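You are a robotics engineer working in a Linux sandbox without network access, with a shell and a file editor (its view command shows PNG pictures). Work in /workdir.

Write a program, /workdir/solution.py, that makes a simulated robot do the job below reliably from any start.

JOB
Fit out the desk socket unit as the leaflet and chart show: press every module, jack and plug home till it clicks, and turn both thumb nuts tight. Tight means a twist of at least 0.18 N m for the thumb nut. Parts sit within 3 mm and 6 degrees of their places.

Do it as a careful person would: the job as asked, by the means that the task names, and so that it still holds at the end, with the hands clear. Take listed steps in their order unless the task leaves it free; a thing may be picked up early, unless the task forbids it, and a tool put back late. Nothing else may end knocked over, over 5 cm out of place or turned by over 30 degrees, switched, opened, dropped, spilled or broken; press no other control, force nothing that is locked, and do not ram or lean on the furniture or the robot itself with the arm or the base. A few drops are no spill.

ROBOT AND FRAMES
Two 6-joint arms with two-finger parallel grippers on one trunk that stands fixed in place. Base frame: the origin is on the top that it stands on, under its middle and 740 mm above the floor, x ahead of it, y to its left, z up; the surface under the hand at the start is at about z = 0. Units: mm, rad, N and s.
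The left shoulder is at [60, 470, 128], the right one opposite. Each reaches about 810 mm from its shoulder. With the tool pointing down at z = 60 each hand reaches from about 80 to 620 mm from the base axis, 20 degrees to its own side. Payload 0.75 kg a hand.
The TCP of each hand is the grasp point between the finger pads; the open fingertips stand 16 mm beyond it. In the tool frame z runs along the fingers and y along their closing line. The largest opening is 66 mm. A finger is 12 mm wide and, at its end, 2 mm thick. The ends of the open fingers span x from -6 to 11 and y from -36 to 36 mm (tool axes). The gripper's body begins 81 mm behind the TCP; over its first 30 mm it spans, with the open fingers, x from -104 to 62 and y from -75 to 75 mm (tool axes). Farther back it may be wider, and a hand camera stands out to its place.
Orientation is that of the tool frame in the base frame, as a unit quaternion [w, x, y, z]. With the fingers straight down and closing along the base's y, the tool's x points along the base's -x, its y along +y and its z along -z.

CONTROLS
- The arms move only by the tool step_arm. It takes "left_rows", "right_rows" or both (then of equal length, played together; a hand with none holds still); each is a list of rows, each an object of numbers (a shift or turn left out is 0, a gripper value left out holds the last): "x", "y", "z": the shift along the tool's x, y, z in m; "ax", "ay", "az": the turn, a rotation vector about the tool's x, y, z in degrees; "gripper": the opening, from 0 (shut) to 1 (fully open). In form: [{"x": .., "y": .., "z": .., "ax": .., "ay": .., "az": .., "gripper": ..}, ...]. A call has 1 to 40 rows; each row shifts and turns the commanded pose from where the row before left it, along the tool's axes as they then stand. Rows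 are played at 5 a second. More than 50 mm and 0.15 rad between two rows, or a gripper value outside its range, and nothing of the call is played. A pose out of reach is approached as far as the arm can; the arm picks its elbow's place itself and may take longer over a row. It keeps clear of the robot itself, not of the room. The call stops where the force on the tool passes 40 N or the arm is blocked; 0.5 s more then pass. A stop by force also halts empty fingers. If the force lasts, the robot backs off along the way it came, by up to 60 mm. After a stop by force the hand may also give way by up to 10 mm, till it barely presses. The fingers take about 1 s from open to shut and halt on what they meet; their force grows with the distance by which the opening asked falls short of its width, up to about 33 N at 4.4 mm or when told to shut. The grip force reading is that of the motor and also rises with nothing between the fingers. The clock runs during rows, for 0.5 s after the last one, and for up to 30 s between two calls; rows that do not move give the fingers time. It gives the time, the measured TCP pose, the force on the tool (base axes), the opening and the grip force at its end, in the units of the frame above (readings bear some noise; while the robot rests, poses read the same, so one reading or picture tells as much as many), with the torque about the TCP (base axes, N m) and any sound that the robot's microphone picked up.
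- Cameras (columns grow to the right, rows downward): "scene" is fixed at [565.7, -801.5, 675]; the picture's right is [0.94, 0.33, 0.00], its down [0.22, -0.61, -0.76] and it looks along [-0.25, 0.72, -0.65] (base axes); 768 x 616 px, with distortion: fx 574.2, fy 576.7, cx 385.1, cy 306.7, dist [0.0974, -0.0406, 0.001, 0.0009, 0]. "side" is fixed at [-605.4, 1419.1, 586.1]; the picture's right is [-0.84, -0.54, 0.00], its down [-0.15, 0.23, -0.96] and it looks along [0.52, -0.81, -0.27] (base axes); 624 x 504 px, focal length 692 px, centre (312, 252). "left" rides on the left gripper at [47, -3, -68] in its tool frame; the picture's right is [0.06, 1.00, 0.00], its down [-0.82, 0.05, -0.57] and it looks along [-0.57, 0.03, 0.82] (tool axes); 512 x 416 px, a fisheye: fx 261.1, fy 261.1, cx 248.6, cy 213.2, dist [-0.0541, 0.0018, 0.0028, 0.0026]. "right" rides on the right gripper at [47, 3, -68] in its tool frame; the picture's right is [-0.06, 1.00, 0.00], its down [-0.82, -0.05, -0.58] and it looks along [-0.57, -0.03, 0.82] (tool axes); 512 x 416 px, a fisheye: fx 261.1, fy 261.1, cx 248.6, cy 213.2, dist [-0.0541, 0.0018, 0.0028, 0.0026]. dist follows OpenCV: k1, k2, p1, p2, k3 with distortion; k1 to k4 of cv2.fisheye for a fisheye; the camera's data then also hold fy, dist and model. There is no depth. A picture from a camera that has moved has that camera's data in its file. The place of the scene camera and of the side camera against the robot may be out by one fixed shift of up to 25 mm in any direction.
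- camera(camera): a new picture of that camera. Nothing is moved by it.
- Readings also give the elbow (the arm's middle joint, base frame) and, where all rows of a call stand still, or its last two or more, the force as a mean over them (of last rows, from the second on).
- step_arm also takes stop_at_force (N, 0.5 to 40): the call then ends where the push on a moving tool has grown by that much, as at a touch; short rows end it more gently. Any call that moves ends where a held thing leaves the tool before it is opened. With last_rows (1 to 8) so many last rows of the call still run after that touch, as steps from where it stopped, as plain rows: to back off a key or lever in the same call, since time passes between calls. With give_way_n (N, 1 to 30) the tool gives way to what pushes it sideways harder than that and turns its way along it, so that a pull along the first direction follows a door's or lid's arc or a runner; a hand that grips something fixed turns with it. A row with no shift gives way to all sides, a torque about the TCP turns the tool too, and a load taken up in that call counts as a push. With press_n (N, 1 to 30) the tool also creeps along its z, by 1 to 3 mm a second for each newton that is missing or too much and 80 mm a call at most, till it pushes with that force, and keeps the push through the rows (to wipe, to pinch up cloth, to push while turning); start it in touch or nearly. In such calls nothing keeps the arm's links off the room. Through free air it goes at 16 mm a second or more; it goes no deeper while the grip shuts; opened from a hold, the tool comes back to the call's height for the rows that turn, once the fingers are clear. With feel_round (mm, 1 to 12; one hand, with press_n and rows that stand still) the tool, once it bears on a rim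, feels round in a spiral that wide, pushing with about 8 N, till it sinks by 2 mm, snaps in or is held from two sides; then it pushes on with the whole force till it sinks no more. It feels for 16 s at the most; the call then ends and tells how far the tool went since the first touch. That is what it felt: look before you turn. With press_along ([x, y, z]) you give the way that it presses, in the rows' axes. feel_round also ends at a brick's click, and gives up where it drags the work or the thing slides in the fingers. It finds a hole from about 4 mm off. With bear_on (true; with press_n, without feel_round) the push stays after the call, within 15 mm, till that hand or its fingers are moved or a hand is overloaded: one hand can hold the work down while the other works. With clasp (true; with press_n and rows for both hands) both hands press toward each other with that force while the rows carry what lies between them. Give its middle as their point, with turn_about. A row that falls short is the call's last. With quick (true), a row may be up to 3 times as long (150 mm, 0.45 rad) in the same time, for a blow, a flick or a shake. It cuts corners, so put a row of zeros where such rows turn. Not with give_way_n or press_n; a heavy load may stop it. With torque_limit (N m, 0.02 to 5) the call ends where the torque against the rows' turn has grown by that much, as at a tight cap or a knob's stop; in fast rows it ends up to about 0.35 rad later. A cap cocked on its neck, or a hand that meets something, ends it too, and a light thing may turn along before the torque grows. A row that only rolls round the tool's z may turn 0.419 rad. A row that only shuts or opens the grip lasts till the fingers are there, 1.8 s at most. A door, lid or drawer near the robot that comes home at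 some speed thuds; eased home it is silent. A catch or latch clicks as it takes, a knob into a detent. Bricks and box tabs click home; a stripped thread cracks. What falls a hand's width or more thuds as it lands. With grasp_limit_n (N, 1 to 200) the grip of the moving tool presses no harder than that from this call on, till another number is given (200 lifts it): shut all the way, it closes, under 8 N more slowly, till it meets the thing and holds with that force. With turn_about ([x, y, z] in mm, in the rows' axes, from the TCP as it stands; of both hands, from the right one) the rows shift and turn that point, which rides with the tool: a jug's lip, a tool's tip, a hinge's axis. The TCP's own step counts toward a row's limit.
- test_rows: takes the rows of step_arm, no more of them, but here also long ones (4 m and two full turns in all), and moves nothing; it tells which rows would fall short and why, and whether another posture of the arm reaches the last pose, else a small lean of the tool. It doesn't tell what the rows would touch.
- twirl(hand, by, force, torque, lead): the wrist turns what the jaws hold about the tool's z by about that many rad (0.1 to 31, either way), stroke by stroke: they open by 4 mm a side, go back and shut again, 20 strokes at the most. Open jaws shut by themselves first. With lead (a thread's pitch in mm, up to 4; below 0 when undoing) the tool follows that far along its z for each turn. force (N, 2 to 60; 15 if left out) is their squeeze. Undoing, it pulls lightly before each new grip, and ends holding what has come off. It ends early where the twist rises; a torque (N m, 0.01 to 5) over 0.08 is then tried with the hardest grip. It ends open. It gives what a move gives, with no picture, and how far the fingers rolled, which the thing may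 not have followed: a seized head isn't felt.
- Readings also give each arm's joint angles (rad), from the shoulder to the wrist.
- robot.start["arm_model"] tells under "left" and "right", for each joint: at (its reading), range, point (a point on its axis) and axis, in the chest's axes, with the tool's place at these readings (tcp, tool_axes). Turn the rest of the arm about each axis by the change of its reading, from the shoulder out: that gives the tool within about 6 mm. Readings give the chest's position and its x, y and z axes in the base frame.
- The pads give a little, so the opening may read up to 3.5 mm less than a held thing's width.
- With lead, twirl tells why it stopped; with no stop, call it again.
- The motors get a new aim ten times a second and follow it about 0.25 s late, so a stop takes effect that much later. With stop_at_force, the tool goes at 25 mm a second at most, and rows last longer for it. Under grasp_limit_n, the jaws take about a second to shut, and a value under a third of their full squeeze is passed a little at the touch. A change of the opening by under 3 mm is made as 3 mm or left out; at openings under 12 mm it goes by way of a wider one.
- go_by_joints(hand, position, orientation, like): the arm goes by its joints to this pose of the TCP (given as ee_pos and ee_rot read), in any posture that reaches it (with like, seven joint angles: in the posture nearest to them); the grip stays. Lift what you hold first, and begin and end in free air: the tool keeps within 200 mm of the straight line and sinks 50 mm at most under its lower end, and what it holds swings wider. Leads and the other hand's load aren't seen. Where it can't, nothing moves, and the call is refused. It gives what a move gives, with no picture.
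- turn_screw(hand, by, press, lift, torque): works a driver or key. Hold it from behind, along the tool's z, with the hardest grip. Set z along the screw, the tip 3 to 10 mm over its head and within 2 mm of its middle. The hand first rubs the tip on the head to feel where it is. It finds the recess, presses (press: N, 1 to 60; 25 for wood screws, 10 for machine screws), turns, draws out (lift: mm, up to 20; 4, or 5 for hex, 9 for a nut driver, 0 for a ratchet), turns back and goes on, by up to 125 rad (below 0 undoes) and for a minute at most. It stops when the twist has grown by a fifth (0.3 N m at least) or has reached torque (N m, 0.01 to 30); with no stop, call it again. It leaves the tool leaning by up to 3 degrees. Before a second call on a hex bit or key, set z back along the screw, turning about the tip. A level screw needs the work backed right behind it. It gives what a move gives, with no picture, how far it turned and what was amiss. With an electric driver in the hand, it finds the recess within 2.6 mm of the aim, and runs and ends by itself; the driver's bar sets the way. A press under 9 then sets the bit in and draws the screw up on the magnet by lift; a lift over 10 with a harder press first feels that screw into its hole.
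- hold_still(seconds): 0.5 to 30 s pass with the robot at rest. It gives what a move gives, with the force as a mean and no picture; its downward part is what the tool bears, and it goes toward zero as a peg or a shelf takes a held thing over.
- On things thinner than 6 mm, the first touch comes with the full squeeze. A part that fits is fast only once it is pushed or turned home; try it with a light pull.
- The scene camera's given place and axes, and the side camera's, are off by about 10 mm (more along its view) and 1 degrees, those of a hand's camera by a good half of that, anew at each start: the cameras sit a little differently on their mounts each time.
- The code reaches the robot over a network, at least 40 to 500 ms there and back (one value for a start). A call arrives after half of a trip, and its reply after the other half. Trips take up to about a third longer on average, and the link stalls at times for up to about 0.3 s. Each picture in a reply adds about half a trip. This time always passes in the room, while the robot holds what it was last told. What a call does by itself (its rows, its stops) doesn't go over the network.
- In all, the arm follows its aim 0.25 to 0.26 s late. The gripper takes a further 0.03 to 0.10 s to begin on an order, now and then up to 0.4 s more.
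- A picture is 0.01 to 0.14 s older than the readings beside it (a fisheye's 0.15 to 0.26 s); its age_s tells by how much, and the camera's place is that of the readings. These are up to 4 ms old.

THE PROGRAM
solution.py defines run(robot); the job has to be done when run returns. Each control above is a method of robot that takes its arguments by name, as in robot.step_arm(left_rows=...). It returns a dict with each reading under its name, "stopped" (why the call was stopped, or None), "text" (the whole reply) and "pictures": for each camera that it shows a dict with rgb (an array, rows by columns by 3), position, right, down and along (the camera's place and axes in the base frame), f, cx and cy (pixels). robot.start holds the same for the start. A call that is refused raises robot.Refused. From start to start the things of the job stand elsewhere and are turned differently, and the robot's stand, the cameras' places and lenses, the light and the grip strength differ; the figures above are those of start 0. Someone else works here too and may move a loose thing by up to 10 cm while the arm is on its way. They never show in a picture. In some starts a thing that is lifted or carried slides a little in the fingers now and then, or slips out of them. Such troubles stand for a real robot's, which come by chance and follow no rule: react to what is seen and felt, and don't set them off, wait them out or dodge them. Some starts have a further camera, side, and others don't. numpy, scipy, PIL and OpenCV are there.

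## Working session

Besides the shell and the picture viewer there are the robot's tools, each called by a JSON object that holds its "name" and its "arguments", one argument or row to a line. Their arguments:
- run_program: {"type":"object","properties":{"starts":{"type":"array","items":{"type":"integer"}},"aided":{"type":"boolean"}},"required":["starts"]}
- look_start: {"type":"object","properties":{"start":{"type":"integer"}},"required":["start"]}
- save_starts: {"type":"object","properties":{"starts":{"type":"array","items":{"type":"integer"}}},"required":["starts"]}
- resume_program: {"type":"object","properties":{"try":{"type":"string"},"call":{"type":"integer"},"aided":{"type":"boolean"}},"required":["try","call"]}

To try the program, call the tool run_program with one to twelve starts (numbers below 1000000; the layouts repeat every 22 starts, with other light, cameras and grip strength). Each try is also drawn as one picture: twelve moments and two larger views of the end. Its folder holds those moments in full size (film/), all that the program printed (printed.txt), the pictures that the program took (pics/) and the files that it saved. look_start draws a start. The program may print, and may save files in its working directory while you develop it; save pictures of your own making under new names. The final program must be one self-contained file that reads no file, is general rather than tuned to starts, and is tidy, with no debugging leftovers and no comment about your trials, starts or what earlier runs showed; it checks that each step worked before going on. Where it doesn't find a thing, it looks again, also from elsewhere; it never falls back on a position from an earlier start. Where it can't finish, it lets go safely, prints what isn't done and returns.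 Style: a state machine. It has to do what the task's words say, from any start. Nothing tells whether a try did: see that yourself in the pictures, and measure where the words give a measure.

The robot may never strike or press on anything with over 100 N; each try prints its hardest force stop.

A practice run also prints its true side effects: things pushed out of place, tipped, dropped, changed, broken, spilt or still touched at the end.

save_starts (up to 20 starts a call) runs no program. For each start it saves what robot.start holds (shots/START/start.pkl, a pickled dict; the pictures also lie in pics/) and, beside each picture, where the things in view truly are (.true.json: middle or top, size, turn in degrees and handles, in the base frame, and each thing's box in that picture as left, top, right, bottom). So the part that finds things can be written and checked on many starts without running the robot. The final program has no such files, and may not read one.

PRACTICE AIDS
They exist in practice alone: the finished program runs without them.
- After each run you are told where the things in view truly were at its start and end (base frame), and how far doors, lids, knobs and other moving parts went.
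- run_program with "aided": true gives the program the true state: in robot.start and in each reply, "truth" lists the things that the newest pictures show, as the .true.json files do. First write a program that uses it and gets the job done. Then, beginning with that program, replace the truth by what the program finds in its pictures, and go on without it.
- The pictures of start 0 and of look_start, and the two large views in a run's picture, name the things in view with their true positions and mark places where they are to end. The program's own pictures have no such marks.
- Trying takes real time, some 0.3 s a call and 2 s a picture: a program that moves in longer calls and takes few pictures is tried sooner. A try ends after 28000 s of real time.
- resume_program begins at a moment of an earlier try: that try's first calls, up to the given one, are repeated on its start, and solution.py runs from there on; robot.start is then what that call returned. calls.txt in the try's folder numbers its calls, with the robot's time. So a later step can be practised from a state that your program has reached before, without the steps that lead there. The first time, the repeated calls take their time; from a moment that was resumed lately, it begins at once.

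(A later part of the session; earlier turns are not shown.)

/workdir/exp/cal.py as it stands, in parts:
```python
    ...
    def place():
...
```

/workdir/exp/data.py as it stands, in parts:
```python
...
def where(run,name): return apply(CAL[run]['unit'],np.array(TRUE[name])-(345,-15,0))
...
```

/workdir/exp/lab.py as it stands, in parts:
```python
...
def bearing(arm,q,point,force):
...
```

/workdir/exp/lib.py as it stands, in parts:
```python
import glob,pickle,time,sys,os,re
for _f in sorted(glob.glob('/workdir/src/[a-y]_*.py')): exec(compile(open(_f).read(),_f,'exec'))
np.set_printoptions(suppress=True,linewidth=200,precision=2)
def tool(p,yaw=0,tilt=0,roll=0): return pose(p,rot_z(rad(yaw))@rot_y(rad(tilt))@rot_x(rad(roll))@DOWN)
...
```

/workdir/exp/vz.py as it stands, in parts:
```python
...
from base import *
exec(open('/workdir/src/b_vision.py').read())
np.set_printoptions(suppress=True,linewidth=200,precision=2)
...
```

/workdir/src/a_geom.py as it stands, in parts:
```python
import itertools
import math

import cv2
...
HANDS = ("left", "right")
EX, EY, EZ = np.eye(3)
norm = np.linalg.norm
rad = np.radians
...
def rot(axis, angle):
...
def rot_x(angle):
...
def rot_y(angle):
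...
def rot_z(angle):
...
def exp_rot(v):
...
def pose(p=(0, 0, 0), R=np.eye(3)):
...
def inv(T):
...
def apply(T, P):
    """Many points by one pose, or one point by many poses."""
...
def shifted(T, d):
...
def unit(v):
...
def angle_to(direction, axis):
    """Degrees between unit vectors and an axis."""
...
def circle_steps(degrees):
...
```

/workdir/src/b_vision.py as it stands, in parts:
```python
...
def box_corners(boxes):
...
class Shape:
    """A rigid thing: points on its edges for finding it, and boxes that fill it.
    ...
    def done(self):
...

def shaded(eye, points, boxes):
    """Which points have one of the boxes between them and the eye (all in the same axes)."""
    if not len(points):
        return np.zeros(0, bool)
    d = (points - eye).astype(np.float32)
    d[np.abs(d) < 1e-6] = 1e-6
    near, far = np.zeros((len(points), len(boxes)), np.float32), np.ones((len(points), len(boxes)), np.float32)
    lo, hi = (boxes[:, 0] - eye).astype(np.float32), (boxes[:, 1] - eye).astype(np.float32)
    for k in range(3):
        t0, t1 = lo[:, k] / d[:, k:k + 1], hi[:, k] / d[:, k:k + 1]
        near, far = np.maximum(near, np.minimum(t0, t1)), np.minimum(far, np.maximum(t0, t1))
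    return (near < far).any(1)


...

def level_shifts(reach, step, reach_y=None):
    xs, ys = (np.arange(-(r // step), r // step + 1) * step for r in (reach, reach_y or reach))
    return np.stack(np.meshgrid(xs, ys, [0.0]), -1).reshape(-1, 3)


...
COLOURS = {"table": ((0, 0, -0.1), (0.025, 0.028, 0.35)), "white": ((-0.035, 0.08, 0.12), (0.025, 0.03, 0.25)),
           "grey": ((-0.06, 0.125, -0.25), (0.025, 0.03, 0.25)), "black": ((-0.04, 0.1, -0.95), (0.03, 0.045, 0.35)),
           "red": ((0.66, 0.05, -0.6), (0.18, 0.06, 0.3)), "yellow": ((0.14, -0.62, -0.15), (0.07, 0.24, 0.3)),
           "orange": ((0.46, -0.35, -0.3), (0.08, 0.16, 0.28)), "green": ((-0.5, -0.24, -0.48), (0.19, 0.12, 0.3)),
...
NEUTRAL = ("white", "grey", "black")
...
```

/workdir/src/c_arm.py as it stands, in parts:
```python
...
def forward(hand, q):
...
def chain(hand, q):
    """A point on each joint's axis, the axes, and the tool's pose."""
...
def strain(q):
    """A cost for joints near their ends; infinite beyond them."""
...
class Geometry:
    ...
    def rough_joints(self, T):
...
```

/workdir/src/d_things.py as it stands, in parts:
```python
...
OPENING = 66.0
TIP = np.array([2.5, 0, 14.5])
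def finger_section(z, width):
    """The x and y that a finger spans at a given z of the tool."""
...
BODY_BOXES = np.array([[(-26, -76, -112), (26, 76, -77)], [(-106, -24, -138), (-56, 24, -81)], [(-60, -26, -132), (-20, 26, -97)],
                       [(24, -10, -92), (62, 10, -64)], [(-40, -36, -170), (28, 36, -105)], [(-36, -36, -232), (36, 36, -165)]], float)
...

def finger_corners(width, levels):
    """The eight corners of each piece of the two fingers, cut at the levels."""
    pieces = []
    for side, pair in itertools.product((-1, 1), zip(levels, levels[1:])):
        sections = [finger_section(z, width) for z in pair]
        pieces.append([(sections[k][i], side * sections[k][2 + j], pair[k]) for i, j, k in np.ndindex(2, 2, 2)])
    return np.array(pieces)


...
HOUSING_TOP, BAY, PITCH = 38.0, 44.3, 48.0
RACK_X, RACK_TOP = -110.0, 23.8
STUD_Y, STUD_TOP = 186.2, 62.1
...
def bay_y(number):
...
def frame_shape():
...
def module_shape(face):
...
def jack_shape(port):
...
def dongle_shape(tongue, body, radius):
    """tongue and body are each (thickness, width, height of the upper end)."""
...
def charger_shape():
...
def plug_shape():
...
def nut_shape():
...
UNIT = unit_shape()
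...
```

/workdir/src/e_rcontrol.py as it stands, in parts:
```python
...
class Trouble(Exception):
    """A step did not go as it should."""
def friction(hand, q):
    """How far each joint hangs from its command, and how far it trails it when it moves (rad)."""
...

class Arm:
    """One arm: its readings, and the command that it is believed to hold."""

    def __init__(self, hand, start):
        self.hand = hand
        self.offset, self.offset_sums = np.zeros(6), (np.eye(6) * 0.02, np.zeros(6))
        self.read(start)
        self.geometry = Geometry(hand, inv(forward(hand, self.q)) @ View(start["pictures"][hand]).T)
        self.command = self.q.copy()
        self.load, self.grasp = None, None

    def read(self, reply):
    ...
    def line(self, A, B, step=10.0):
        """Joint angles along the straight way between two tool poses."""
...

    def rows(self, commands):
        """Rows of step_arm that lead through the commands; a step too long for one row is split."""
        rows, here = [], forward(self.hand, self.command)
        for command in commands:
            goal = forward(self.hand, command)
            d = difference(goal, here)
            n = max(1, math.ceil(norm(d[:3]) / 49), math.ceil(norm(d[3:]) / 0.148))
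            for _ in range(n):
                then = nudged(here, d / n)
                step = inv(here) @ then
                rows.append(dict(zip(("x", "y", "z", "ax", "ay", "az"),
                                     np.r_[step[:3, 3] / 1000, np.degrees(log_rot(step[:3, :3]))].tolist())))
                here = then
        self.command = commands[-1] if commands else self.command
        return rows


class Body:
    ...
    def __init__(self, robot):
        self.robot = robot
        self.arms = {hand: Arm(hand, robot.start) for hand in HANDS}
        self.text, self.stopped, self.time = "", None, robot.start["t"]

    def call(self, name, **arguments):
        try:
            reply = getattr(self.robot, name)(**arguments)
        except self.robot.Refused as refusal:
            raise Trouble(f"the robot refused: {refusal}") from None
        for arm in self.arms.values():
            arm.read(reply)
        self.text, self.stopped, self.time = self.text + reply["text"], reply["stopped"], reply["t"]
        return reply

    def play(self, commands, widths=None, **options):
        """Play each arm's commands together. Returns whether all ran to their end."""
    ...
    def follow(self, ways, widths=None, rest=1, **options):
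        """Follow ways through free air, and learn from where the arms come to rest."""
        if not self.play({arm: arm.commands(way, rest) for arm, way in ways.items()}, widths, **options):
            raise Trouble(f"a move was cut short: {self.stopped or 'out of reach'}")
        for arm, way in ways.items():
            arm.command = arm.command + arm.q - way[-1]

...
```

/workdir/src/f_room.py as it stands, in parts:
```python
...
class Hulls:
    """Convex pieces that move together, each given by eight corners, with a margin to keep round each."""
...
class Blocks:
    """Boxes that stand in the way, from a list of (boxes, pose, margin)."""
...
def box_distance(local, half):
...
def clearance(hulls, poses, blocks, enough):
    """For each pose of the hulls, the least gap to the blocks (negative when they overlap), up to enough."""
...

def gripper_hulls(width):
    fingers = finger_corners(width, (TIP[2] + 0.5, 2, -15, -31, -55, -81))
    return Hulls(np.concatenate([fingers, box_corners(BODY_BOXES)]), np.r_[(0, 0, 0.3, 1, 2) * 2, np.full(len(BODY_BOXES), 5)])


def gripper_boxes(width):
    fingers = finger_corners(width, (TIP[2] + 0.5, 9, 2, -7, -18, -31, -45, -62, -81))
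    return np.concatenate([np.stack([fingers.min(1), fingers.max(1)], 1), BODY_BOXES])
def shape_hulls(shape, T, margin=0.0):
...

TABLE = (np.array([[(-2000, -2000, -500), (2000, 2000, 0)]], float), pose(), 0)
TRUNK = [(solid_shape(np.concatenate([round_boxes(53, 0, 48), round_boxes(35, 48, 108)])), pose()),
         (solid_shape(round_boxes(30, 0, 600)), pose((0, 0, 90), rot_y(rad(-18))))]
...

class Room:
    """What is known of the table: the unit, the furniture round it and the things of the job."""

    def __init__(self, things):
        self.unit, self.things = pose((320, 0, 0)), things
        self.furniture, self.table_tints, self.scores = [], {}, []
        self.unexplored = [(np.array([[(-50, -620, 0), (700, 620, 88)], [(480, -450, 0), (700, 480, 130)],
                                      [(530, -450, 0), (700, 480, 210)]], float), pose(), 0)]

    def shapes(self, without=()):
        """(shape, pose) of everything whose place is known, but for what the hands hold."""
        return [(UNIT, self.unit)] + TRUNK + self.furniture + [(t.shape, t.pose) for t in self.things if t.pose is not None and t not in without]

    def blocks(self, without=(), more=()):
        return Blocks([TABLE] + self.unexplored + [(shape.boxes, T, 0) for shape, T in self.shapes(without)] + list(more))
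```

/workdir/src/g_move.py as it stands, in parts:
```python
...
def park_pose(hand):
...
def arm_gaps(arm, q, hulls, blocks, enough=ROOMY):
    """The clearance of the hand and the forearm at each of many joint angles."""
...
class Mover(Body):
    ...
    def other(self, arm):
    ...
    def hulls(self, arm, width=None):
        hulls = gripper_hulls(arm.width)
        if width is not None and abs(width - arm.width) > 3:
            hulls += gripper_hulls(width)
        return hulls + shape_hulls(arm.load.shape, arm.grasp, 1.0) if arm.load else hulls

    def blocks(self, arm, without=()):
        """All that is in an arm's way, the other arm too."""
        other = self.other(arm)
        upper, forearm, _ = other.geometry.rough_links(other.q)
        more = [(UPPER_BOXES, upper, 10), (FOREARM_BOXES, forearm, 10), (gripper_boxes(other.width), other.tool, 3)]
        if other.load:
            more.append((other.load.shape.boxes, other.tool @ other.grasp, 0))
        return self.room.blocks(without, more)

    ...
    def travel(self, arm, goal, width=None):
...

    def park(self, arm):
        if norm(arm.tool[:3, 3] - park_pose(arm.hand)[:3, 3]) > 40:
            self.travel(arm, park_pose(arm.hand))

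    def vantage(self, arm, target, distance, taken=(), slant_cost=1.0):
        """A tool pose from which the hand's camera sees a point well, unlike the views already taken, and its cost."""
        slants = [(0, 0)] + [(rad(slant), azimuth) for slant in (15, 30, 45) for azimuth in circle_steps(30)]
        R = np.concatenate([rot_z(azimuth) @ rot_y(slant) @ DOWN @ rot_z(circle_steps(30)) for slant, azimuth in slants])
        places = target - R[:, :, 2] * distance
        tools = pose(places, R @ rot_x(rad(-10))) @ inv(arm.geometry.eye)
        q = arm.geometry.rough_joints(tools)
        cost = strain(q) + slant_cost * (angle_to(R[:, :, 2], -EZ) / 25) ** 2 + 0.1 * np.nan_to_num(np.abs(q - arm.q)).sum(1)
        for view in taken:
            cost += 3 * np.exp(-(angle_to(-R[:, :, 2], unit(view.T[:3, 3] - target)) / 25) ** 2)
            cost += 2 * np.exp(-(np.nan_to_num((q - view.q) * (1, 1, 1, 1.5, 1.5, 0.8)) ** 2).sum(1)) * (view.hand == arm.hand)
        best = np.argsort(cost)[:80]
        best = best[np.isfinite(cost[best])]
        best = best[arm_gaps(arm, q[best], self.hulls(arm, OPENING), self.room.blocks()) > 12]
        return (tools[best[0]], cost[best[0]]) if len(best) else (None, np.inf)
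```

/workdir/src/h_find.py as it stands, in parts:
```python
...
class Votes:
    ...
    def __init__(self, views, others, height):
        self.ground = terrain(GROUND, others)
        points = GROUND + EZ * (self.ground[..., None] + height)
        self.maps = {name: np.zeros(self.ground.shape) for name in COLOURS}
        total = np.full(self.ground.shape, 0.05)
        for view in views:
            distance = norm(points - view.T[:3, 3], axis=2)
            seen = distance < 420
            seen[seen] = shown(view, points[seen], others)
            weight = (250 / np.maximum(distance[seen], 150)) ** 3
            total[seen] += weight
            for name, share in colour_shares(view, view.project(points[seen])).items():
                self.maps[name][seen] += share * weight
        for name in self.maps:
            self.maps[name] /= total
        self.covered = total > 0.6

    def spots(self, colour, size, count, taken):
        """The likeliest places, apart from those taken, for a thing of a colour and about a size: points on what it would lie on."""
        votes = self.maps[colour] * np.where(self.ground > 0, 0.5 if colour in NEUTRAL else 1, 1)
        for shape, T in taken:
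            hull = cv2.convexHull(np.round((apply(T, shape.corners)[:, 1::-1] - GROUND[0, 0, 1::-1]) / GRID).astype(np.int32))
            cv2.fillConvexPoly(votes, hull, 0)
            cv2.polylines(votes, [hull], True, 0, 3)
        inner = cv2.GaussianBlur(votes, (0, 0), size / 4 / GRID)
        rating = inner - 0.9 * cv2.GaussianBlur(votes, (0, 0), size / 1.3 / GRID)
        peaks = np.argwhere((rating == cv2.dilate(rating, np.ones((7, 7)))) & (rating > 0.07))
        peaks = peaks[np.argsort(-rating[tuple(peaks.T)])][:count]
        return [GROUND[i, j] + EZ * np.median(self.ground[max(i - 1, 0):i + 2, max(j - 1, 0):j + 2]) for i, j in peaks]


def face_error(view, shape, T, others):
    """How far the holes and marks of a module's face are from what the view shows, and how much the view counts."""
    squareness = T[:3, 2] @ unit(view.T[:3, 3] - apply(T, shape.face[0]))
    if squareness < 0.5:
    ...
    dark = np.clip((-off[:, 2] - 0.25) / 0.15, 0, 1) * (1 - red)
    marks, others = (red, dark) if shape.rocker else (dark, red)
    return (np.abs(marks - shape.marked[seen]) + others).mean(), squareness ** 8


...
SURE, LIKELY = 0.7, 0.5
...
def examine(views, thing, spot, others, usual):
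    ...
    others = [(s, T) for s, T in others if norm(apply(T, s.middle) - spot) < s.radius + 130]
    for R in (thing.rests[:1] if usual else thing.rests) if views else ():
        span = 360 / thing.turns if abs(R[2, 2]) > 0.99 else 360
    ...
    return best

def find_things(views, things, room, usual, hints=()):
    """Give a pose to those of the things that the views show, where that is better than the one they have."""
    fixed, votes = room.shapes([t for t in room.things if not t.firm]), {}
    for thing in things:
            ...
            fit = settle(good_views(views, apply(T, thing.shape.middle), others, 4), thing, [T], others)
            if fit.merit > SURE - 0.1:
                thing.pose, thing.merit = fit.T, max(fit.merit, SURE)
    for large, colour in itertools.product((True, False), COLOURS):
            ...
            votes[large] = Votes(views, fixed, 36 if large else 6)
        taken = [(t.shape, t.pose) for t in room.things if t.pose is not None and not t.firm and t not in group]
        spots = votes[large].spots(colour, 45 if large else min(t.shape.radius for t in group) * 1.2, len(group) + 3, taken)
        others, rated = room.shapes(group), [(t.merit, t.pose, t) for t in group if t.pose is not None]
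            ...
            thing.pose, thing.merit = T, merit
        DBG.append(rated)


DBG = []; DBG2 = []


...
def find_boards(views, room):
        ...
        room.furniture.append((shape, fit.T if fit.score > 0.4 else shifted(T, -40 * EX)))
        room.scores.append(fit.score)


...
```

```bash
cd /workdir; python - <<'EOF'
import re
def sub(path, old, new, count=1):
    s=open(path).read(); assert old in s, (path, old); open(path,'w').write(s.replace(old,new,count))
# vision: joined shapes, colour order
sub('src/b_vision.py','''def shaded(eye, points, boxes):''','''def joined(parts, reach):
    """One shape from the edges near the origin of several, given as (shape, pose) and square to each other."""
    whole = Shape(2)
    for shape, T in parts:
        R = T[:3, :3].T
        rows = np.c_[apply(T, shape.points), shape.tangents @ R, shape.n1 @ R, shape.n2 @ R, shape.weights * shape.pitch / 2, shape.styles]
        whole.rows += list(rows[norm(rows[:, :3], axis=1) < reach])
        whole.boxes += list(np.sort(apply(T, shape.boxes), axis=1))
        whole.cores += list(np.sort(apply(T, shape.cores), axis=1))
    return whole.done()


def shaded(eye, points, boxes):''')
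sub('src/b_vision.py','''           "grey": ((-0.06, 0.125, -0.25), (0.025, 0.03, 0.25)), "black": ((-0.04, 0.1, -0.95), (0.03, 0.045, 0.35)),
           "red": ((0.66, 0.05, -0.6), (0.18, 0.06, 0.3)), "yellow"''','''           "grey": ((-0.06, 0.125, -0.25), (0.025, 0.03, 0.25)), "red": ((0.66, 0.05, -0.6), (0.18, 0.06, 0.3)),
           "black": ((-0.04, 0.1, -0.95), (0.03, 0.045, 0.35)), "yellow"''')
sub('src/b_vision.py','''def level_shifts(reach, step, reach_y=None):''','''def level_shifts(reach, step, reach_y=None):
    """A square grid of shifts along x and y."""''')
sub('src/a_geom.py','import itertools\nimport math\n','import enum\nimport itertools\nimport math\nimport re\n')
# fingers swept between two openings
sub('src/d_things.py','''def finger_corners(width, levels):
    """The eight corners of each piece of the two fingers, cut at the levels."""
    pieces = []
    for side, pair in itertools.product((-1, 1), zip(levels, levels[1:])):
        sections = [finger_section(z, width) for z in pair]
        pieces.append([(sections[k][i], side * sections[k][2 + j], pair[k]) for i, j, k in np.ndindex(2, 2, 2)])
    return np.array(pieces)''','''def finger_corners(widths, levels):
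    """The eight corners of each piece of what the two fingers sweep between some openings, cut at the levels."""
    pieces = []
    for side, pair in itertools.product((-1, 1), zip(levels, levels[1:])):
        sections = [finger_section(z, min(widths))[:3] + finger_section(z, max(widths))[3:] for z in pair]
        pieces.append([(sections[k][i], side * sections[k][2 + j], pair[k]) for i, j, k in np.ndindex(2, 2, 2)])
    return np.array(pieces)''')
sub('src/f_room.py','''def gripper_hulls(width):
    fingers = finger_corners(width, (TIP[2] + 0.5, 2, -15, -31, -55, -81))
    return Hulls(np.concatenate([fingers, box_corners(BODY_BOXES)]), np.r_[(0, 0, 0.3, 1, 2) * 2, np.full(len(BODY_BOXES), 5)])


def gripper_boxes(width):
    fingers = finger_corners(width, (TIP[2] + 0.5, 9, 2, -7, -18, -31, -45, -62, -81))''','''def gripper_hulls(*widths, body_margin=5):
    fingers = finger_corners(widths, (TIP[2], 2, -15, -31, -55, -81))
    return Hulls(np.concatenate([fingers, box_corners(BODY_BOXES)]), np.r_[(0, 0, 0.3, 1, 2) * 2, np.full(len(BODY_BOXES), body_margin)])


def gripper_boxes(*widths):
    fingers = finger_corners(widths, (TIP[2], 11, 7, 2, -7, -18, -31, -45, -62, -81))''')
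sub('src/f_room.py','''TABLE = (np.array([[(-2000, -2000, -500), (2000, 2000, 0)]], float), pose(), 0)
''','''def slab(top):
    return np.array([[(-2000, -2000, -500), (2000, 2000, top)]], float), pose(), 0


''')
s=open('src/f_room.py').read(); s=s[:s.index('class Room:')]+'''class Room:
    """What is known of the table: the unit, the furniture round it and the things of the job."""

    def __init__(self, things):
        self.unit, self.things = pose((320, 0, 0)), things
        self.furniture, self.table_tints = [], {}
        self.unexplored = [(np.array([[(-50, -620, 0), (700, 620, 88)], [(480, -450, 0), (700, 480, 130)],
                                      [(530, -450, 0), (700, 480, 210)]], float), pose(), 0)]

    def placed(self, without=()):
        """The things whose place is known and that no hand holds."""
        return [t for t in self.things if t.pose is not None and t not in without]

    def shapes(self, without=()):
        return [(UNIT, self.unit)] + TRUNK + self.furniture + [(t.shape, t.pose) for t in self.placed(without)]

    def blocks(self, without=(), more=()):
        return Blocks(self.unexplored + [(shape.boxes, T, 0) for shape, T in self.shapes(without)] + list(more))

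    def seats(self, thing):
        """The poses in which a thing is in its place."""
        return self.unit @ pose(thing.seat, rot_z(circle_steps(360 / thing.turns)))
'''
open('src/f_room.py','w').write(s)
sub('src/g_move.py','''        hulls = gripper_hulls(arm.width)
        if width is not None and abs(width - arm.width) > 3:
            hulls += gripper_hulls(width)
''','''        hulls = gripper_hulls(arm.width, arm.width if width is None else width)
''')
sub('src/g_move.py','''    def blocks(self, arm, without=()):
        """All that is in an arm's way, the other arm too."""''','''    def blocks(self, arm):
        """All that is in an arm's way: the other arm too, and the height of a thing that was moved unseen."""''')
sub('src/g_move.py','''(gripper_boxes(other.width), other.tool, 3)]''','''(gripper_boxes(other.width), other.tool, 3), slab(42)]''')
sub('src/g_move.py','return self.room.blocks(without, more)','return self.room.blocks(more=more)')
sub('src/g_move.py','self.room.blocks()) > 12]','self.room.blocks(more=[slab(45)])) > 12]')
sub('src/g_move.py','''    def park(self, arm):
        if norm(arm.tool[:3, 3] - park_pose(arm.hand)[:3, 3]) > 40:
            self.travel(arm, park_pose(arm.hand))
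''','''    def slide(self, arm, goal, step=7.0):
        self.follow({arm: arm.line(arm.tool, goal, step)})

    def withdraw(self, arm, distance, way=None):
        """Go straight back, or along a given way, gently at first and as far as the arm reaches."""
        marks = np.r_[np.arange(3, min(distance, 10), 3), np.linspace(min(distance, 14), distance, 1 + int(distance // 14))]
        poses = shifted(arm.tool, np.outer(marks, -arm.tool[:3, 2] if way is None else way))
        count = np.isfinite(strain(arm.geometry.rough_joints(poses))).cumprod().sum()
        if count:
            self.follow({arm: [arm.joints(T) for T in poses[:count]]})

    def park(self, arm):
        if norm(arm.tool[:3, 3] - park_pose(arm.hand)[:3, 3]) > 40:
            self.travel(arm, park_pose(arm.hand))

    def grip(self, widths):
        if not self.play({arm: [arm.command] * 4 for arm in widths}, widths):
            raise Trouble(f"the fingers were stopped: {self.stopped}")
''')
# sounds
sub('src/e_rcontrol.py','''        self.text, self.stopped, self.time = "", None, robot.start["t"]''','''        self.text, self.stopped, self.sounds = "", None, []''')
sub('src/e_rcontrol.py','''        self.text, self.stopped, self.time = self.text + reply["text"], reply["stopped"], reply["t"]
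        return reply''','''        self.text, self.stopped = self.text + reply["text"], reply["stopped"]
        self.sounds += re.findall(r"snap|pop|click", " ".join(re.findall(r"heard:(.*)", reply["text"])))''')
sub('src/e_rcontrol.py','''        self.load, self.grasp = None, None''','''        self.load, self.grasp, self.held_width = None, None, 0.0''')
sub('src/e_rcontrol.py','''class Arm:
    """One arm: its readings, and the command that it is believed to hold."""''','''STIFFNESS = np.array([60, 265, 227, 40, 60, 10.0])


class Arm:
    """One arm: its readings, the command that it is believed to hold, and its load with its pose in the tool's axes."""''')
sub('src/e_rcontrol.py','''    def rows(self, commands):''','''    def bearing(self, point, force):
        """The command that makes the soft joints, from where they are, bear on a point with a force (N)."""
        points, axes, _ = chain(self.hand, self.q)
        return self.q - friction(self.hand, self.q)[0] + np.cross(axes, point - points) @ force / 1000 / STIFFNESS

    def rows(self, commands):''')
sub('src/e_rcontrol.py','''            arm.command = arm.command + arm.q - way[-1]''','''            log("   off", arm.hand[0], (forward(arm.hand, arm.q) - forward(arm.hand, way[-1]))[:3, 3], level=2)
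            arm.command = arm.command + arm.q - way[-1]''')
# finding
sub('src/h_find.py','''    def spots(self, colour, size, count, taken):
        """The likeliest places, apart from those taken, for a thing of a colour and about a size: points on what it would lie on."""
        votes = self.maps[colour] * np.where(self.ground > 0, 0.5 if colour in NEUTRAL else 1, 1)''','''    def spots(self, colours, size, count, taken):
        """The likeliest places, apart from those taken, for a thing of some colours and about a size: points on what it would lie on."""
        votes = sum(self.maps[colour] * np.where(self.ground > 0, 0.5 if colour in NEUTRAL else 1, 1) for colour in colours)''')
sub('src/h_find.py','''        spots = votes[large].spots(colour, 45 if''','''        colours = [colour] + ["red"] * any(t.shape.rocker for t in group)
        spots = votes[large].spots(colours, 45 if''')
sub('src/h_find.py','''    marks, others = (red, dark) if shape.rocker else (dark, red)
    return (np.abs(marks - shape.marked[seen]) + others).mean(), squareness ** 8''','''    wrong = np.abs(red - shape.marked[seen]) if shape.rocker else np.abs(dark - shape.marked[seen]) + red
    return wrong.mean(), squareness ** 8''')
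s=open('src/h_find.py').read()
s=re.sub(r"        if DBG2: print.*\n","",s); s=s.replace("        DBG.append(rated)\n\n\nDBG = []; DBG2 = []\n","").replace("        room.scores.append(fit.score)\n","        log(\"board %.2f\" % fit.score)\n")
s=s.replace("        self.covered = total > 0.6\n","")
s=s.replace("room.shapes([t for t in room.things if not t.firm])","room.shapes([t for t in room.things if not (t.home or t.kind is FRAME)])")
s=s.replace("taken = [(t.shape, t.pose) for t in room.things if t.pose is not None and not t.firm and t not in group]","taken = [(t.shape, t.pose) for t in room.placed(group) if not (t.home or t.kind is FRAME)]")
s=s.replace("thing.rests","thing.kind.rests")
s=s.replace("""            if fit.merit > SURE - 0.1:
                thing.pose, thing.merit = fit.T, max(fit.merit, SURE)""","""            if fit.merit > SURE - 0.1:
                thing.pose, thing.merit = fit.T, max(fit.merit, SURE)""")
open('src/h_find.py','w').write(s)
EOF
cat > src/e_parts.py <<'EOF'


# ---------------------------------------------------------------- the job's things

def tipped(axis, degrees):
    return rot(axis, rad(degrees))


UPRIGHT, OVERTURNED = np.eye(3), tipped(0, 180)
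FLAT = (tipped(1, 90), tipped(0, 90), OVERTURNED)


class Kind:
    """What things of one sort share.

    rests are the ways that they can lie, the usual one first, and relays what it costs to set them down so, by the rest's number.
    sites are where the fingers take them: (height, closing axis, width, how far the tips pass the axis, cost).
    depth is how far they go in, and straddle the opening with which the fingertips press on them."""

    def __init__(self, rests, relays, sites, depth, straddle=0.0):
        self.rests, self.relays, self.sites, self.depth, self.straddle = rests, relays, sites, depth, straddle
        self.grasps = None


def both_ways(height, widths, beyond, costs=(0, 0)):
    return [(height, axis, width, beyond, cost) for axis, width, cost in zip((EX, EY), widths, costs)]


MODULE = Kind((UPRIGHT, tipped(0, 86), tipped(1, 86), OVERTURNED), {0: 0, 1: 2, 2: 2},
              both_ways(38.5, (46.8, 46.8), 4) + both_ways(12, (42.7, 42.7), 4, (1, 1)), 30, 34)
JACK = Kind((tipped(1, 84), tipped(0, 82), UPRIGHT, OVERTURNED), {0: 0, 1: 0.5, 2: 2},
            both_ways(24.3, (17.8, 20.7), 3.8, (0.3, 0)) + both_ways(6.5, (13.9, 15.6), 3.5), 18, 14)
FRAME = Kind((UPRIGHT,), {}, [], 24)
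NUT = Kind((UPRIGHT, tipped(0, 90)), {0: 0}, [(8.5, EY, 24.7, 4, 0)], 6.5)
PLUG = Kind((UPRIGHT, tipped(1, 48), tipped(1, 135), tipped(0, 70), OVERTURNED), {0: 4},
            both_ways(28.5, (5.8, 23.6), 4, (0, 0.7)) + both_ways(19.2, (35.7, 35.7), 2, (3, 3)), 18)
CHARGER = Kind(FLAT, {0: 0, 1: 0.5}, both_ways(51, (22.6, 35.8), 5) + both_ways(29, (22.6, 35.8), 4.5), 19.5)
STICK = Kind(FLAT, {0: 0}, both_ways(36, (9, 18), 2) + both_ways(17, (9, 18), 2, (0.2, 0.2)), 9)
RECEIVER = Kind(FLAT, {0: 0}, both_ways(26, (8, 15.8), 1.8) + both_ways(14, (8, 15.8), 1.8, (0.2, 0.2)), 10)
DONGLE = Kind(FLAT, {0: 0}, both_ways(52, (12, 28), 3, (0.3, 0.3)) + both_ways(27, (12, 28), 3), 9)


class Thing:
    """One loose part, with its step of the leaflet, its seat in the unit's axes and the part that takes it.

    turns is how often it looks alike in a full turn about its z, and slot its pose when it stands in the rack."""

    def __init__(self, name, step, kind, shape, colour, seat, host=None, turns=2, slot=None):
        self.name, self.step, self.kind, self.shape, self.colour = name, step, kind, shape, colour
        self.seat, self.host, self.turns, self.slot = np.array(seat, float), host, turns, slot
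        self.pose, self.merit, self.last_seen = None, 0.0, None
        self.entered, self.clicked, self.home = False, False, False
        self.mishaps, self.efforts, self.searches = [], 0, 0

    def resting(self, R):
        """Its pose when it lies in the way R with its middle over the origin."""
        return pose(np.r_[-(R @ self.shape.middle)[:2], -(self.shape.corners @ R[2]).min()], R)

    @property
    def middle(self):
        return apply(self.pose, self.shape.middle)

    def lose(self, where):
        self.pose, self.merit, self.last_seen = None, 0.0, where
        self.entered, self.clicked, self.home = False, False, False


def make_things():
    """The parts in the places that the chart gives them; the front is towards the robot."""
    modules = (("switch", "rocker", "black"), ("white socket", "socket", "white"), ("red socket", "socket", "red"),
               ("charging module", "usb", "grey"), ("black carrier", "carrier", "black"), ("white carrier", "carrier", "white"),
               ("blank module", "blank", "grey"))
    bays = {number: Thing(name, 1, MODULE, module_shape(face), colour, (0, bay_y(number), HOUSING_TOP - 30), turns=4 if face == "blank" else 2)
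            for number, (name, face, colour) in enumerate(modules, 1)}
    front, back = -11.5, 11.5

    def plugged(name, step, kind, shape, colour, host, x=0.0, **options):
        top = host.seat[2] + host.shape.hi[2]
        return Thing(name, step, kind, shape, colour, (x, host.seat[1], top - kind.depth), host, **options)

    jacks = [plugged(colour + " jack", 2, JACK, jack_shape(port), colour, bays[number], x) for colour, port, number, x in
             (("purple", (4.8, 14.5), 5, back), ("green", (6.0,), 5, front), ("yellow", (11, 12), 6, back), ("orange", (11, 12), 6, front))]
    frame = Thing("top frame", 3, FRAME, frame_shape(), None, (0, 0, HOUSING_TOP))
    nuts = [Thing(hand + " thumb nut", 4, NUT, nut_shape(), "yellow", (0, STUD_Y * SIDE[hand], STUD_TOP - NUT.depth), turns=12) for hand in HANDS]
    return list(bays.values()) + jacks + [frame] + nuts + [
        plugged("safety plug", 5, PLUG, plug_shape(), "yellow", bays[3]),
        plugged("charger", 5, CHARGER, charger_shape(), "black", bays[2]),
        plugged("receiver", 6, RECEIVER, dongle_shape((4.3, 11.5, 10), (8, 15.8, 31), 2), "white", bays[4], front),
        plugged("memory stick", 6, STICK, dongle_shape((4.3, 11.5, 9), (9, 18, 49), 2), "red", bays[4], back, slot=pose((RACK_X, 20, 15))),
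        plugged("video dongle", 6, DONGLE, dongle_shape((4.2, 14, 9), (12, 28, 69), 2), "black", jacks[0], back, slot=pose((RACK_X, -80, 15)))]
EOF
cat > src/i_plan.py <<'EOF'


# ---------------------------------------------------------------- planning how a thing gets to its place

SLACKS = ((8.0, 0.0), (4.5, 0.3), (2.2, 1.3))
PASS_SLACK, PASS_COST, RELAY_COST = 6.0, 3.0, 3.0
STEEPEST = 32


def tool_at(tips, closing, approach):
    """The tool's pose with the middle of its fingertips at a point."""
    R = np.stack([np.cross(closing, approach), closing, approach], -1)
    return pose(tips - R @ TIP, R)


def crowding(gaps):
    return np.where(gaps > -2.5, 3 * np.exp(-np.maximum(gaps, -3) / 1.3), np.inf)


class Grasps:
    """All the ways to hold a kind of thing, as poses of the tool in the thing's axes."""

    def __init__(self, shape, sites):
        found = []
        for height, axis, width, beyond, cost in sites:
            ways = [exp_rot(axis * angle) @ -EZ for angle in circle_steps(15)]
            tools = np.array([tool_at(EZ * height + way * beyond, axis * side, way) for way in ways for side in (1, -1)])
            rest = shape.boxes[(shape.boxes[:, 0, 2] > height) | (shape.boxes[:, 1, 2] < height)]
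            if len(rest):
                tools = tools[clearance(gripper_hulls(width), tools, Blocks([(rest, pose(), 0)]), 3) > 0.8]
            found += [(T, EZ * height, width, cost) for T in tools]
        self.tools, self.points, self.widths, self.costs = map(np.array, zip(*found))
        self.takers = np.flatnonzero(angle_to(self.tools[:, :3, 2], -EZ) < STEEPEST)
        self.passes = self.passing(self.tools, self.widths)

    def passing(self, tools, widths):
        """What it costs to hand the thing from each of some grasps to each of those that can put it in."""
        costs = np.full((len(tools), len(self.takers)), np.inf)
        hulls = {width: gripper_hulls(width, width + 2 * PASS_SLACK, body_margin=16) for width in set(widths)}
        for column, k in enumerate(self.takers):
            boxes = gripper_boxes(self.widths[k], self.widths[k] + 2 * PASS_SLACK)
            blocks = Blocks([(boxes, self.tools[k], 16.0 * (np.arange(len(boxes)) >= len(boxes) - len(BODY_BOXES)))])
            angles = angle_to(tools[:, :3, 2], self.tools[k, :3, 2])
            for width in hulls:
                rows = np.flatnonzero((widths == width) & (angles > 70))
                gaps = clearance(hulls[width], tools[rows], blocks, 8)
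                costs[rows, column] = np.where(gaps > 1, crowding(gaps - 2), np.inf) + ((angles[rows] - 110) / 70) ** 2
        return costs + PASS_COST + self.costs[self.takers]


def access(arm, tools, widths, blocks, lift, mishaps=()):
    """For tool poses at which the fingers take or leave a thing: the cost of each, and the opening to come or go with."""
    shape, tools = tools.shape[:-2], tools.reshape(-1, 4, 4)
    widths = np.broadcast_to(widths, shape).ravel()
    costs, openings, tilts = np.full(len(tools), np.inf), widths.copy(), angle_to(tools[:, :3, 2], -EZ)
    live = np.flatnonzero(tilts < 55)
    reach = [strain(arm.geometry.rough_joints(T)) for T in (tools[live], tools[live] @ pose((0, 0, -50)), shifted(tools[live], EZ * lift))]
    reach = reach[0] + 0.3 * (reach[1] + reach[2])
    live, reach = live[np.isfinite(reach)], reach[np.isfinite(reach)]
    for width in set(widths[live]):
        rows = live[widths[live] == width]
        for slack, price in SLACKS:
            opening = min(width + 2 * slack, OPENING)
            hulls = gripper_hulls(width, opening)
            heights = ((tools[rows, 2, :3] @ hulls.corners.reshape(-1, 3).T) - np.repeat(hulls.margins, 8)).min(1) + tools[rows, 2, 3]
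            rows, heights = rows[heights > 0], heights[heights > 0]
            gaps = clearance(hulls, tools[rows], blocks, 6)
            cost = price + crowding(gaps) + crowding(2 * heights)
            openings[rows[cost < costs[rows]]] = opening
            costs[rows] = np.minimum(costs[rows], cost)
            rows = rows[gaps < 3.5]
    costs[live] += reach + 0.5 * (tilts[live] / 30) ** 2
    for hand, T in mishaps:
        unlike = (norm(tools[:, :3, 3] - T[:3, 3], axis=1) / 20) ** 2 + (norm(tools[:, :3, :3] - T[:3, :3], axis=(1, 2)) / 0.5) ** 2
        costs += 1.5 * np.exp(-unlike) * (hand == arm.hand)
    return costs.reshape(shape), openings.reshape(shape)


def cheapest(costs):
    return np.unravel_index(np.argmin(costs), costs.shape)


def free_places(room, thing, blocks, middle, spread):
    """Poses in which a thing can be set down on the table round a point, and what each costs."""
    spots = level_shifts(180, 10, 480) + (290, 0, 0)
    local = (spots + EZ * 4) @ blocks.back[:, :3, :3].reshape(-1, 3).T
    free = box_distance(local.reshape(len(spots), -1, 3) + blocks.back[:, :3, 3], blocks.half).min(1)
    rating = norm((spots - middle)[:, :2] / spread, axis=1) + 3 * np.exp(-(free - 0.6 * thing.shape.radius) / 14)
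    chosen = []
    for spot in spots[np.argsort(rating)[:400]]:
        if len(chosen) < 6 and all(norm(spot - other) > 42 for other in chosen):
            chosen.append(spot)
    yaws = room.unit[:3, :3] @ rot_z(circle_steps(45))
    rests = [(thing.resting(thing.kind.rests[number] @ rot_z(flip)), cost) for number, cost in thing.kind.relays.items()
             for flip in circle_steps(180 if number or thing.kind.rests[0] is not UPRIGHT else 360)]
    places = np.concatenate([pose(spot, yaws) @ T for spot in chosen for T, _ in rests])
    costs = np.repeat([cost for _ in chosen for _, cost in rests], len(yaws))
    gaps = clearance(shape_hulls(thing.shape, pose()), places, blocks, 12)
    return places[gaps > 3], (costs + crowding((gaps - 3) / 2))[gaps > 3]


class Plan:
    """What it costs to get a thing to its seat, or only aside, from each way of holding it in either hand.

    It may go straight in, pass from hand to hand in the air, or be set down and taken anew."""

    def __init__(self, mover, thing, aside=False):
        kind, room = thing.kind, mover.room
        kind.grasps = grasps = kind.grasps or Grasps(thing.shape, kind.sites)
        self.mover, self.thing, self.grasps, self.aside = mover, thing, grasps, aside
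        self.blocks, self.seats = room.blocks([thing]), room.seats(thing)
        if aside:
            side = math.copysign(1, thing.last_seen[1] if thing.pose is None else thing.middle[1])
            self.places, self.place_costs = free_places(room, thing, self.blocks, (250, 330 * side, 0), 150)
        else:
            self.places, self.place_costs = free_places(room, thing, self.blocks, (230, 0, 0), (150, 70))
        arms = list(mover.arms.values())
        inserts = {arm: self.insertions(arm, grasps.tools, grasps.widths)[0].min(0) for arm in arms}
        downs = {arm: self.reaches(arm, self.places, grasps.tools, grasps.widths)[0] for arm in arms}
        self.values, self.onward = inserts, self.place_costs
        for _ in range(4):
            if not aside:
                takes = [(downs[arm] + grasps.costs + self.values[arm]).min(1, initial=np.inf) for arm in arms]
                self.onward = self.place_costs + RELAY_COST + np.minimum(*takes)
            self.values = {arm: np.minimum.reduce([inserts[arm], self.handovers(arm, grasps.passes).min(1),
                                                   (downs[arm] + self.onward[:, None]).min(0, initial=np.inf)]) for arm in arms}

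    def reaches(self, arm, poses, tools, widths):
        return access(arm, poses[:, None] @ tools, widths, self.blocks, 45, self.thing.mishaps)

    def insertions(self, arm, tools, widths):
        tilts = angle_to(tools[:, :3, 2], -EZ)
        rows = np.flatnonzero((tilts < STEEPEST + 6) & (not self.aside))
        costs, openings = np.full((len(self.seats), len(tools)), np.inf), np.zeros((len(self.seats), len(tools)))
        costs[:, rows], openings[:, rows] = access(arm, shifted(self.seats, EZ * 1.5)[:, None] @ tools[rows], widths[rows], self.blocks,
                                                   self.thing.kind.depth + 30, self.thing.mishaps)
        return costs + 1.2 * (tilts / 30) ** 2, openings

    def handovers(self, arm, passes):
        takers = self.grasps.takers
        spoilt = sum(2.0 * (hand == "pass") * (norm(self.grasps.tools[takers] - T, axis=(1, 2)) < 1) for hand, T in self.thing.mishaps)
        return passes + self.values[self.mover.other(arm)][takers] + spoilt

    def pick(self, arms):
        """(cost, arm, the thing's pose as it is to be taken, the grasp's number, opening) of the best way to take it up."""
        poses, options = self.thing.pose @ pose(R=rot_z(circle_steps(360 / self.thing.turns))), []
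        for arm in arms:
            costs, openings = self.reaches(arm, poses, self.grasps.tools, self.grasps.widths)
            costs += self.grasps.costs + self.values[arm]
            turn, number = cheapest(costs)
            options.append((costs[turn, number], arm, poses[turn], number, openings[turn, number]))
        return min(options, key=lambda option: option[0])

    def next_move(self, arm):
        """(cost, state, what that state needs) of the best move for an arm that holds the thing."""
        tools, widths = inv(arm.grasp)[None], np.array([arm.held_width])
        inserts, releases = self.insertions(arm, tools, widths)
        passes = self.handovers(arm, self.grasps.passing(tools, widths))[0]
        options = [(inserts.min(), State.INSERT, (self.seats[inserts.argmin()], releases[inserts.argmin(), 0])),
                   (passes.min(), State.HAND_OVER, self.grasps.takers[passes.argmin()])]
        if len(self.places):
            downs, openings = self.reaches(arm, self.places, tools, widths)
            downs = downs[:, 0] + self.onward
            options.append((downs.min(), State.SET_DOWN, (self.places[downs.argmin()], openings[downs.argmin(), 0])))
        return min(options, key=lambda option: option[0])


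def meeting(mover, giver, grasp, opening):
    """The pose in the air at which the other hand can best take the giver's load with a grasp."""
    taker = mover.other(giver)
    tools = {giver: inv(giver.grasp), taker: grasp}
    left, right = (tools[mover.arms[hand]] for hand in HANDS)
    across = unit(right[:3, 2] - left[:3, 2])
    ahead = unit(np.cross(across, 0.02 * left[:3, 0] - left[:3, 2] - right[:3, 2]))
    between = pose((left[:3, 3] + right[:3, 3]) / 2, np.stack([ahead, across, np.cross(ahead, across)], 1))
    R = np.concatenate([rot_z(rad(yaw)) @ rot_x(rad(roll)) @ rot_y(circle_steps(24)) for yaw in (-30, -15, 0, 15, 30) for roll in (-20, 0, 20)])
    poses = np.concatenate([pose(place, R) for place in itertools.product((230, 280, 330), (-50, 0, 50), (150, 190, 230))]) @ inv(between)
    costs, joints = (poses[:, 2, 3] - 150) / 150, {}
    for arm, T in tools.items():
        joints[arm] = arm.geometry.rough_joints(poses @ T)
        costs += strain(joints[arm]) + 0.4 * strain(arm.geometry.rough_joints(poses @ T @ pose((0, 0, -70))))
        costs += 0.05 * np.nan_to_num(np.abs(joints[arm] - USUAL)).sum(1)
    best = np.argsort(costs)[:120]
    best, blocks = best[np.isfinite(costs[best])], mover.room.blocks(more=[slab(45)])
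    for arm in tools:
        best = best[arm_gaps(arm, joints[arm][best], mover.hulls(arm, opening), blocks) > 15]
    if not len(best):
        raise Trouble("the hands cannot meet")
    return poses[best[0]]
EOF
sed -i 's/^for _f in sorted/def log(*a,**k): pass\ndef show(*a,**k): pass\nfor _f in sorted/' exp/lib.py; sed -n '/^def find_things/,/^def share_out/p' src/h_find.py | head -5
```

```text
def find_things(views, things, room, usual, hints=()):
    """Give a pose to those of the things that the views show, where that is better than the one they have."""
    fixed, votes = room.shapes([t for t in room.things if not (t.home or t.kind is FRAME)]), {}
    for thing in things:
        if thing.slot is not None:
```

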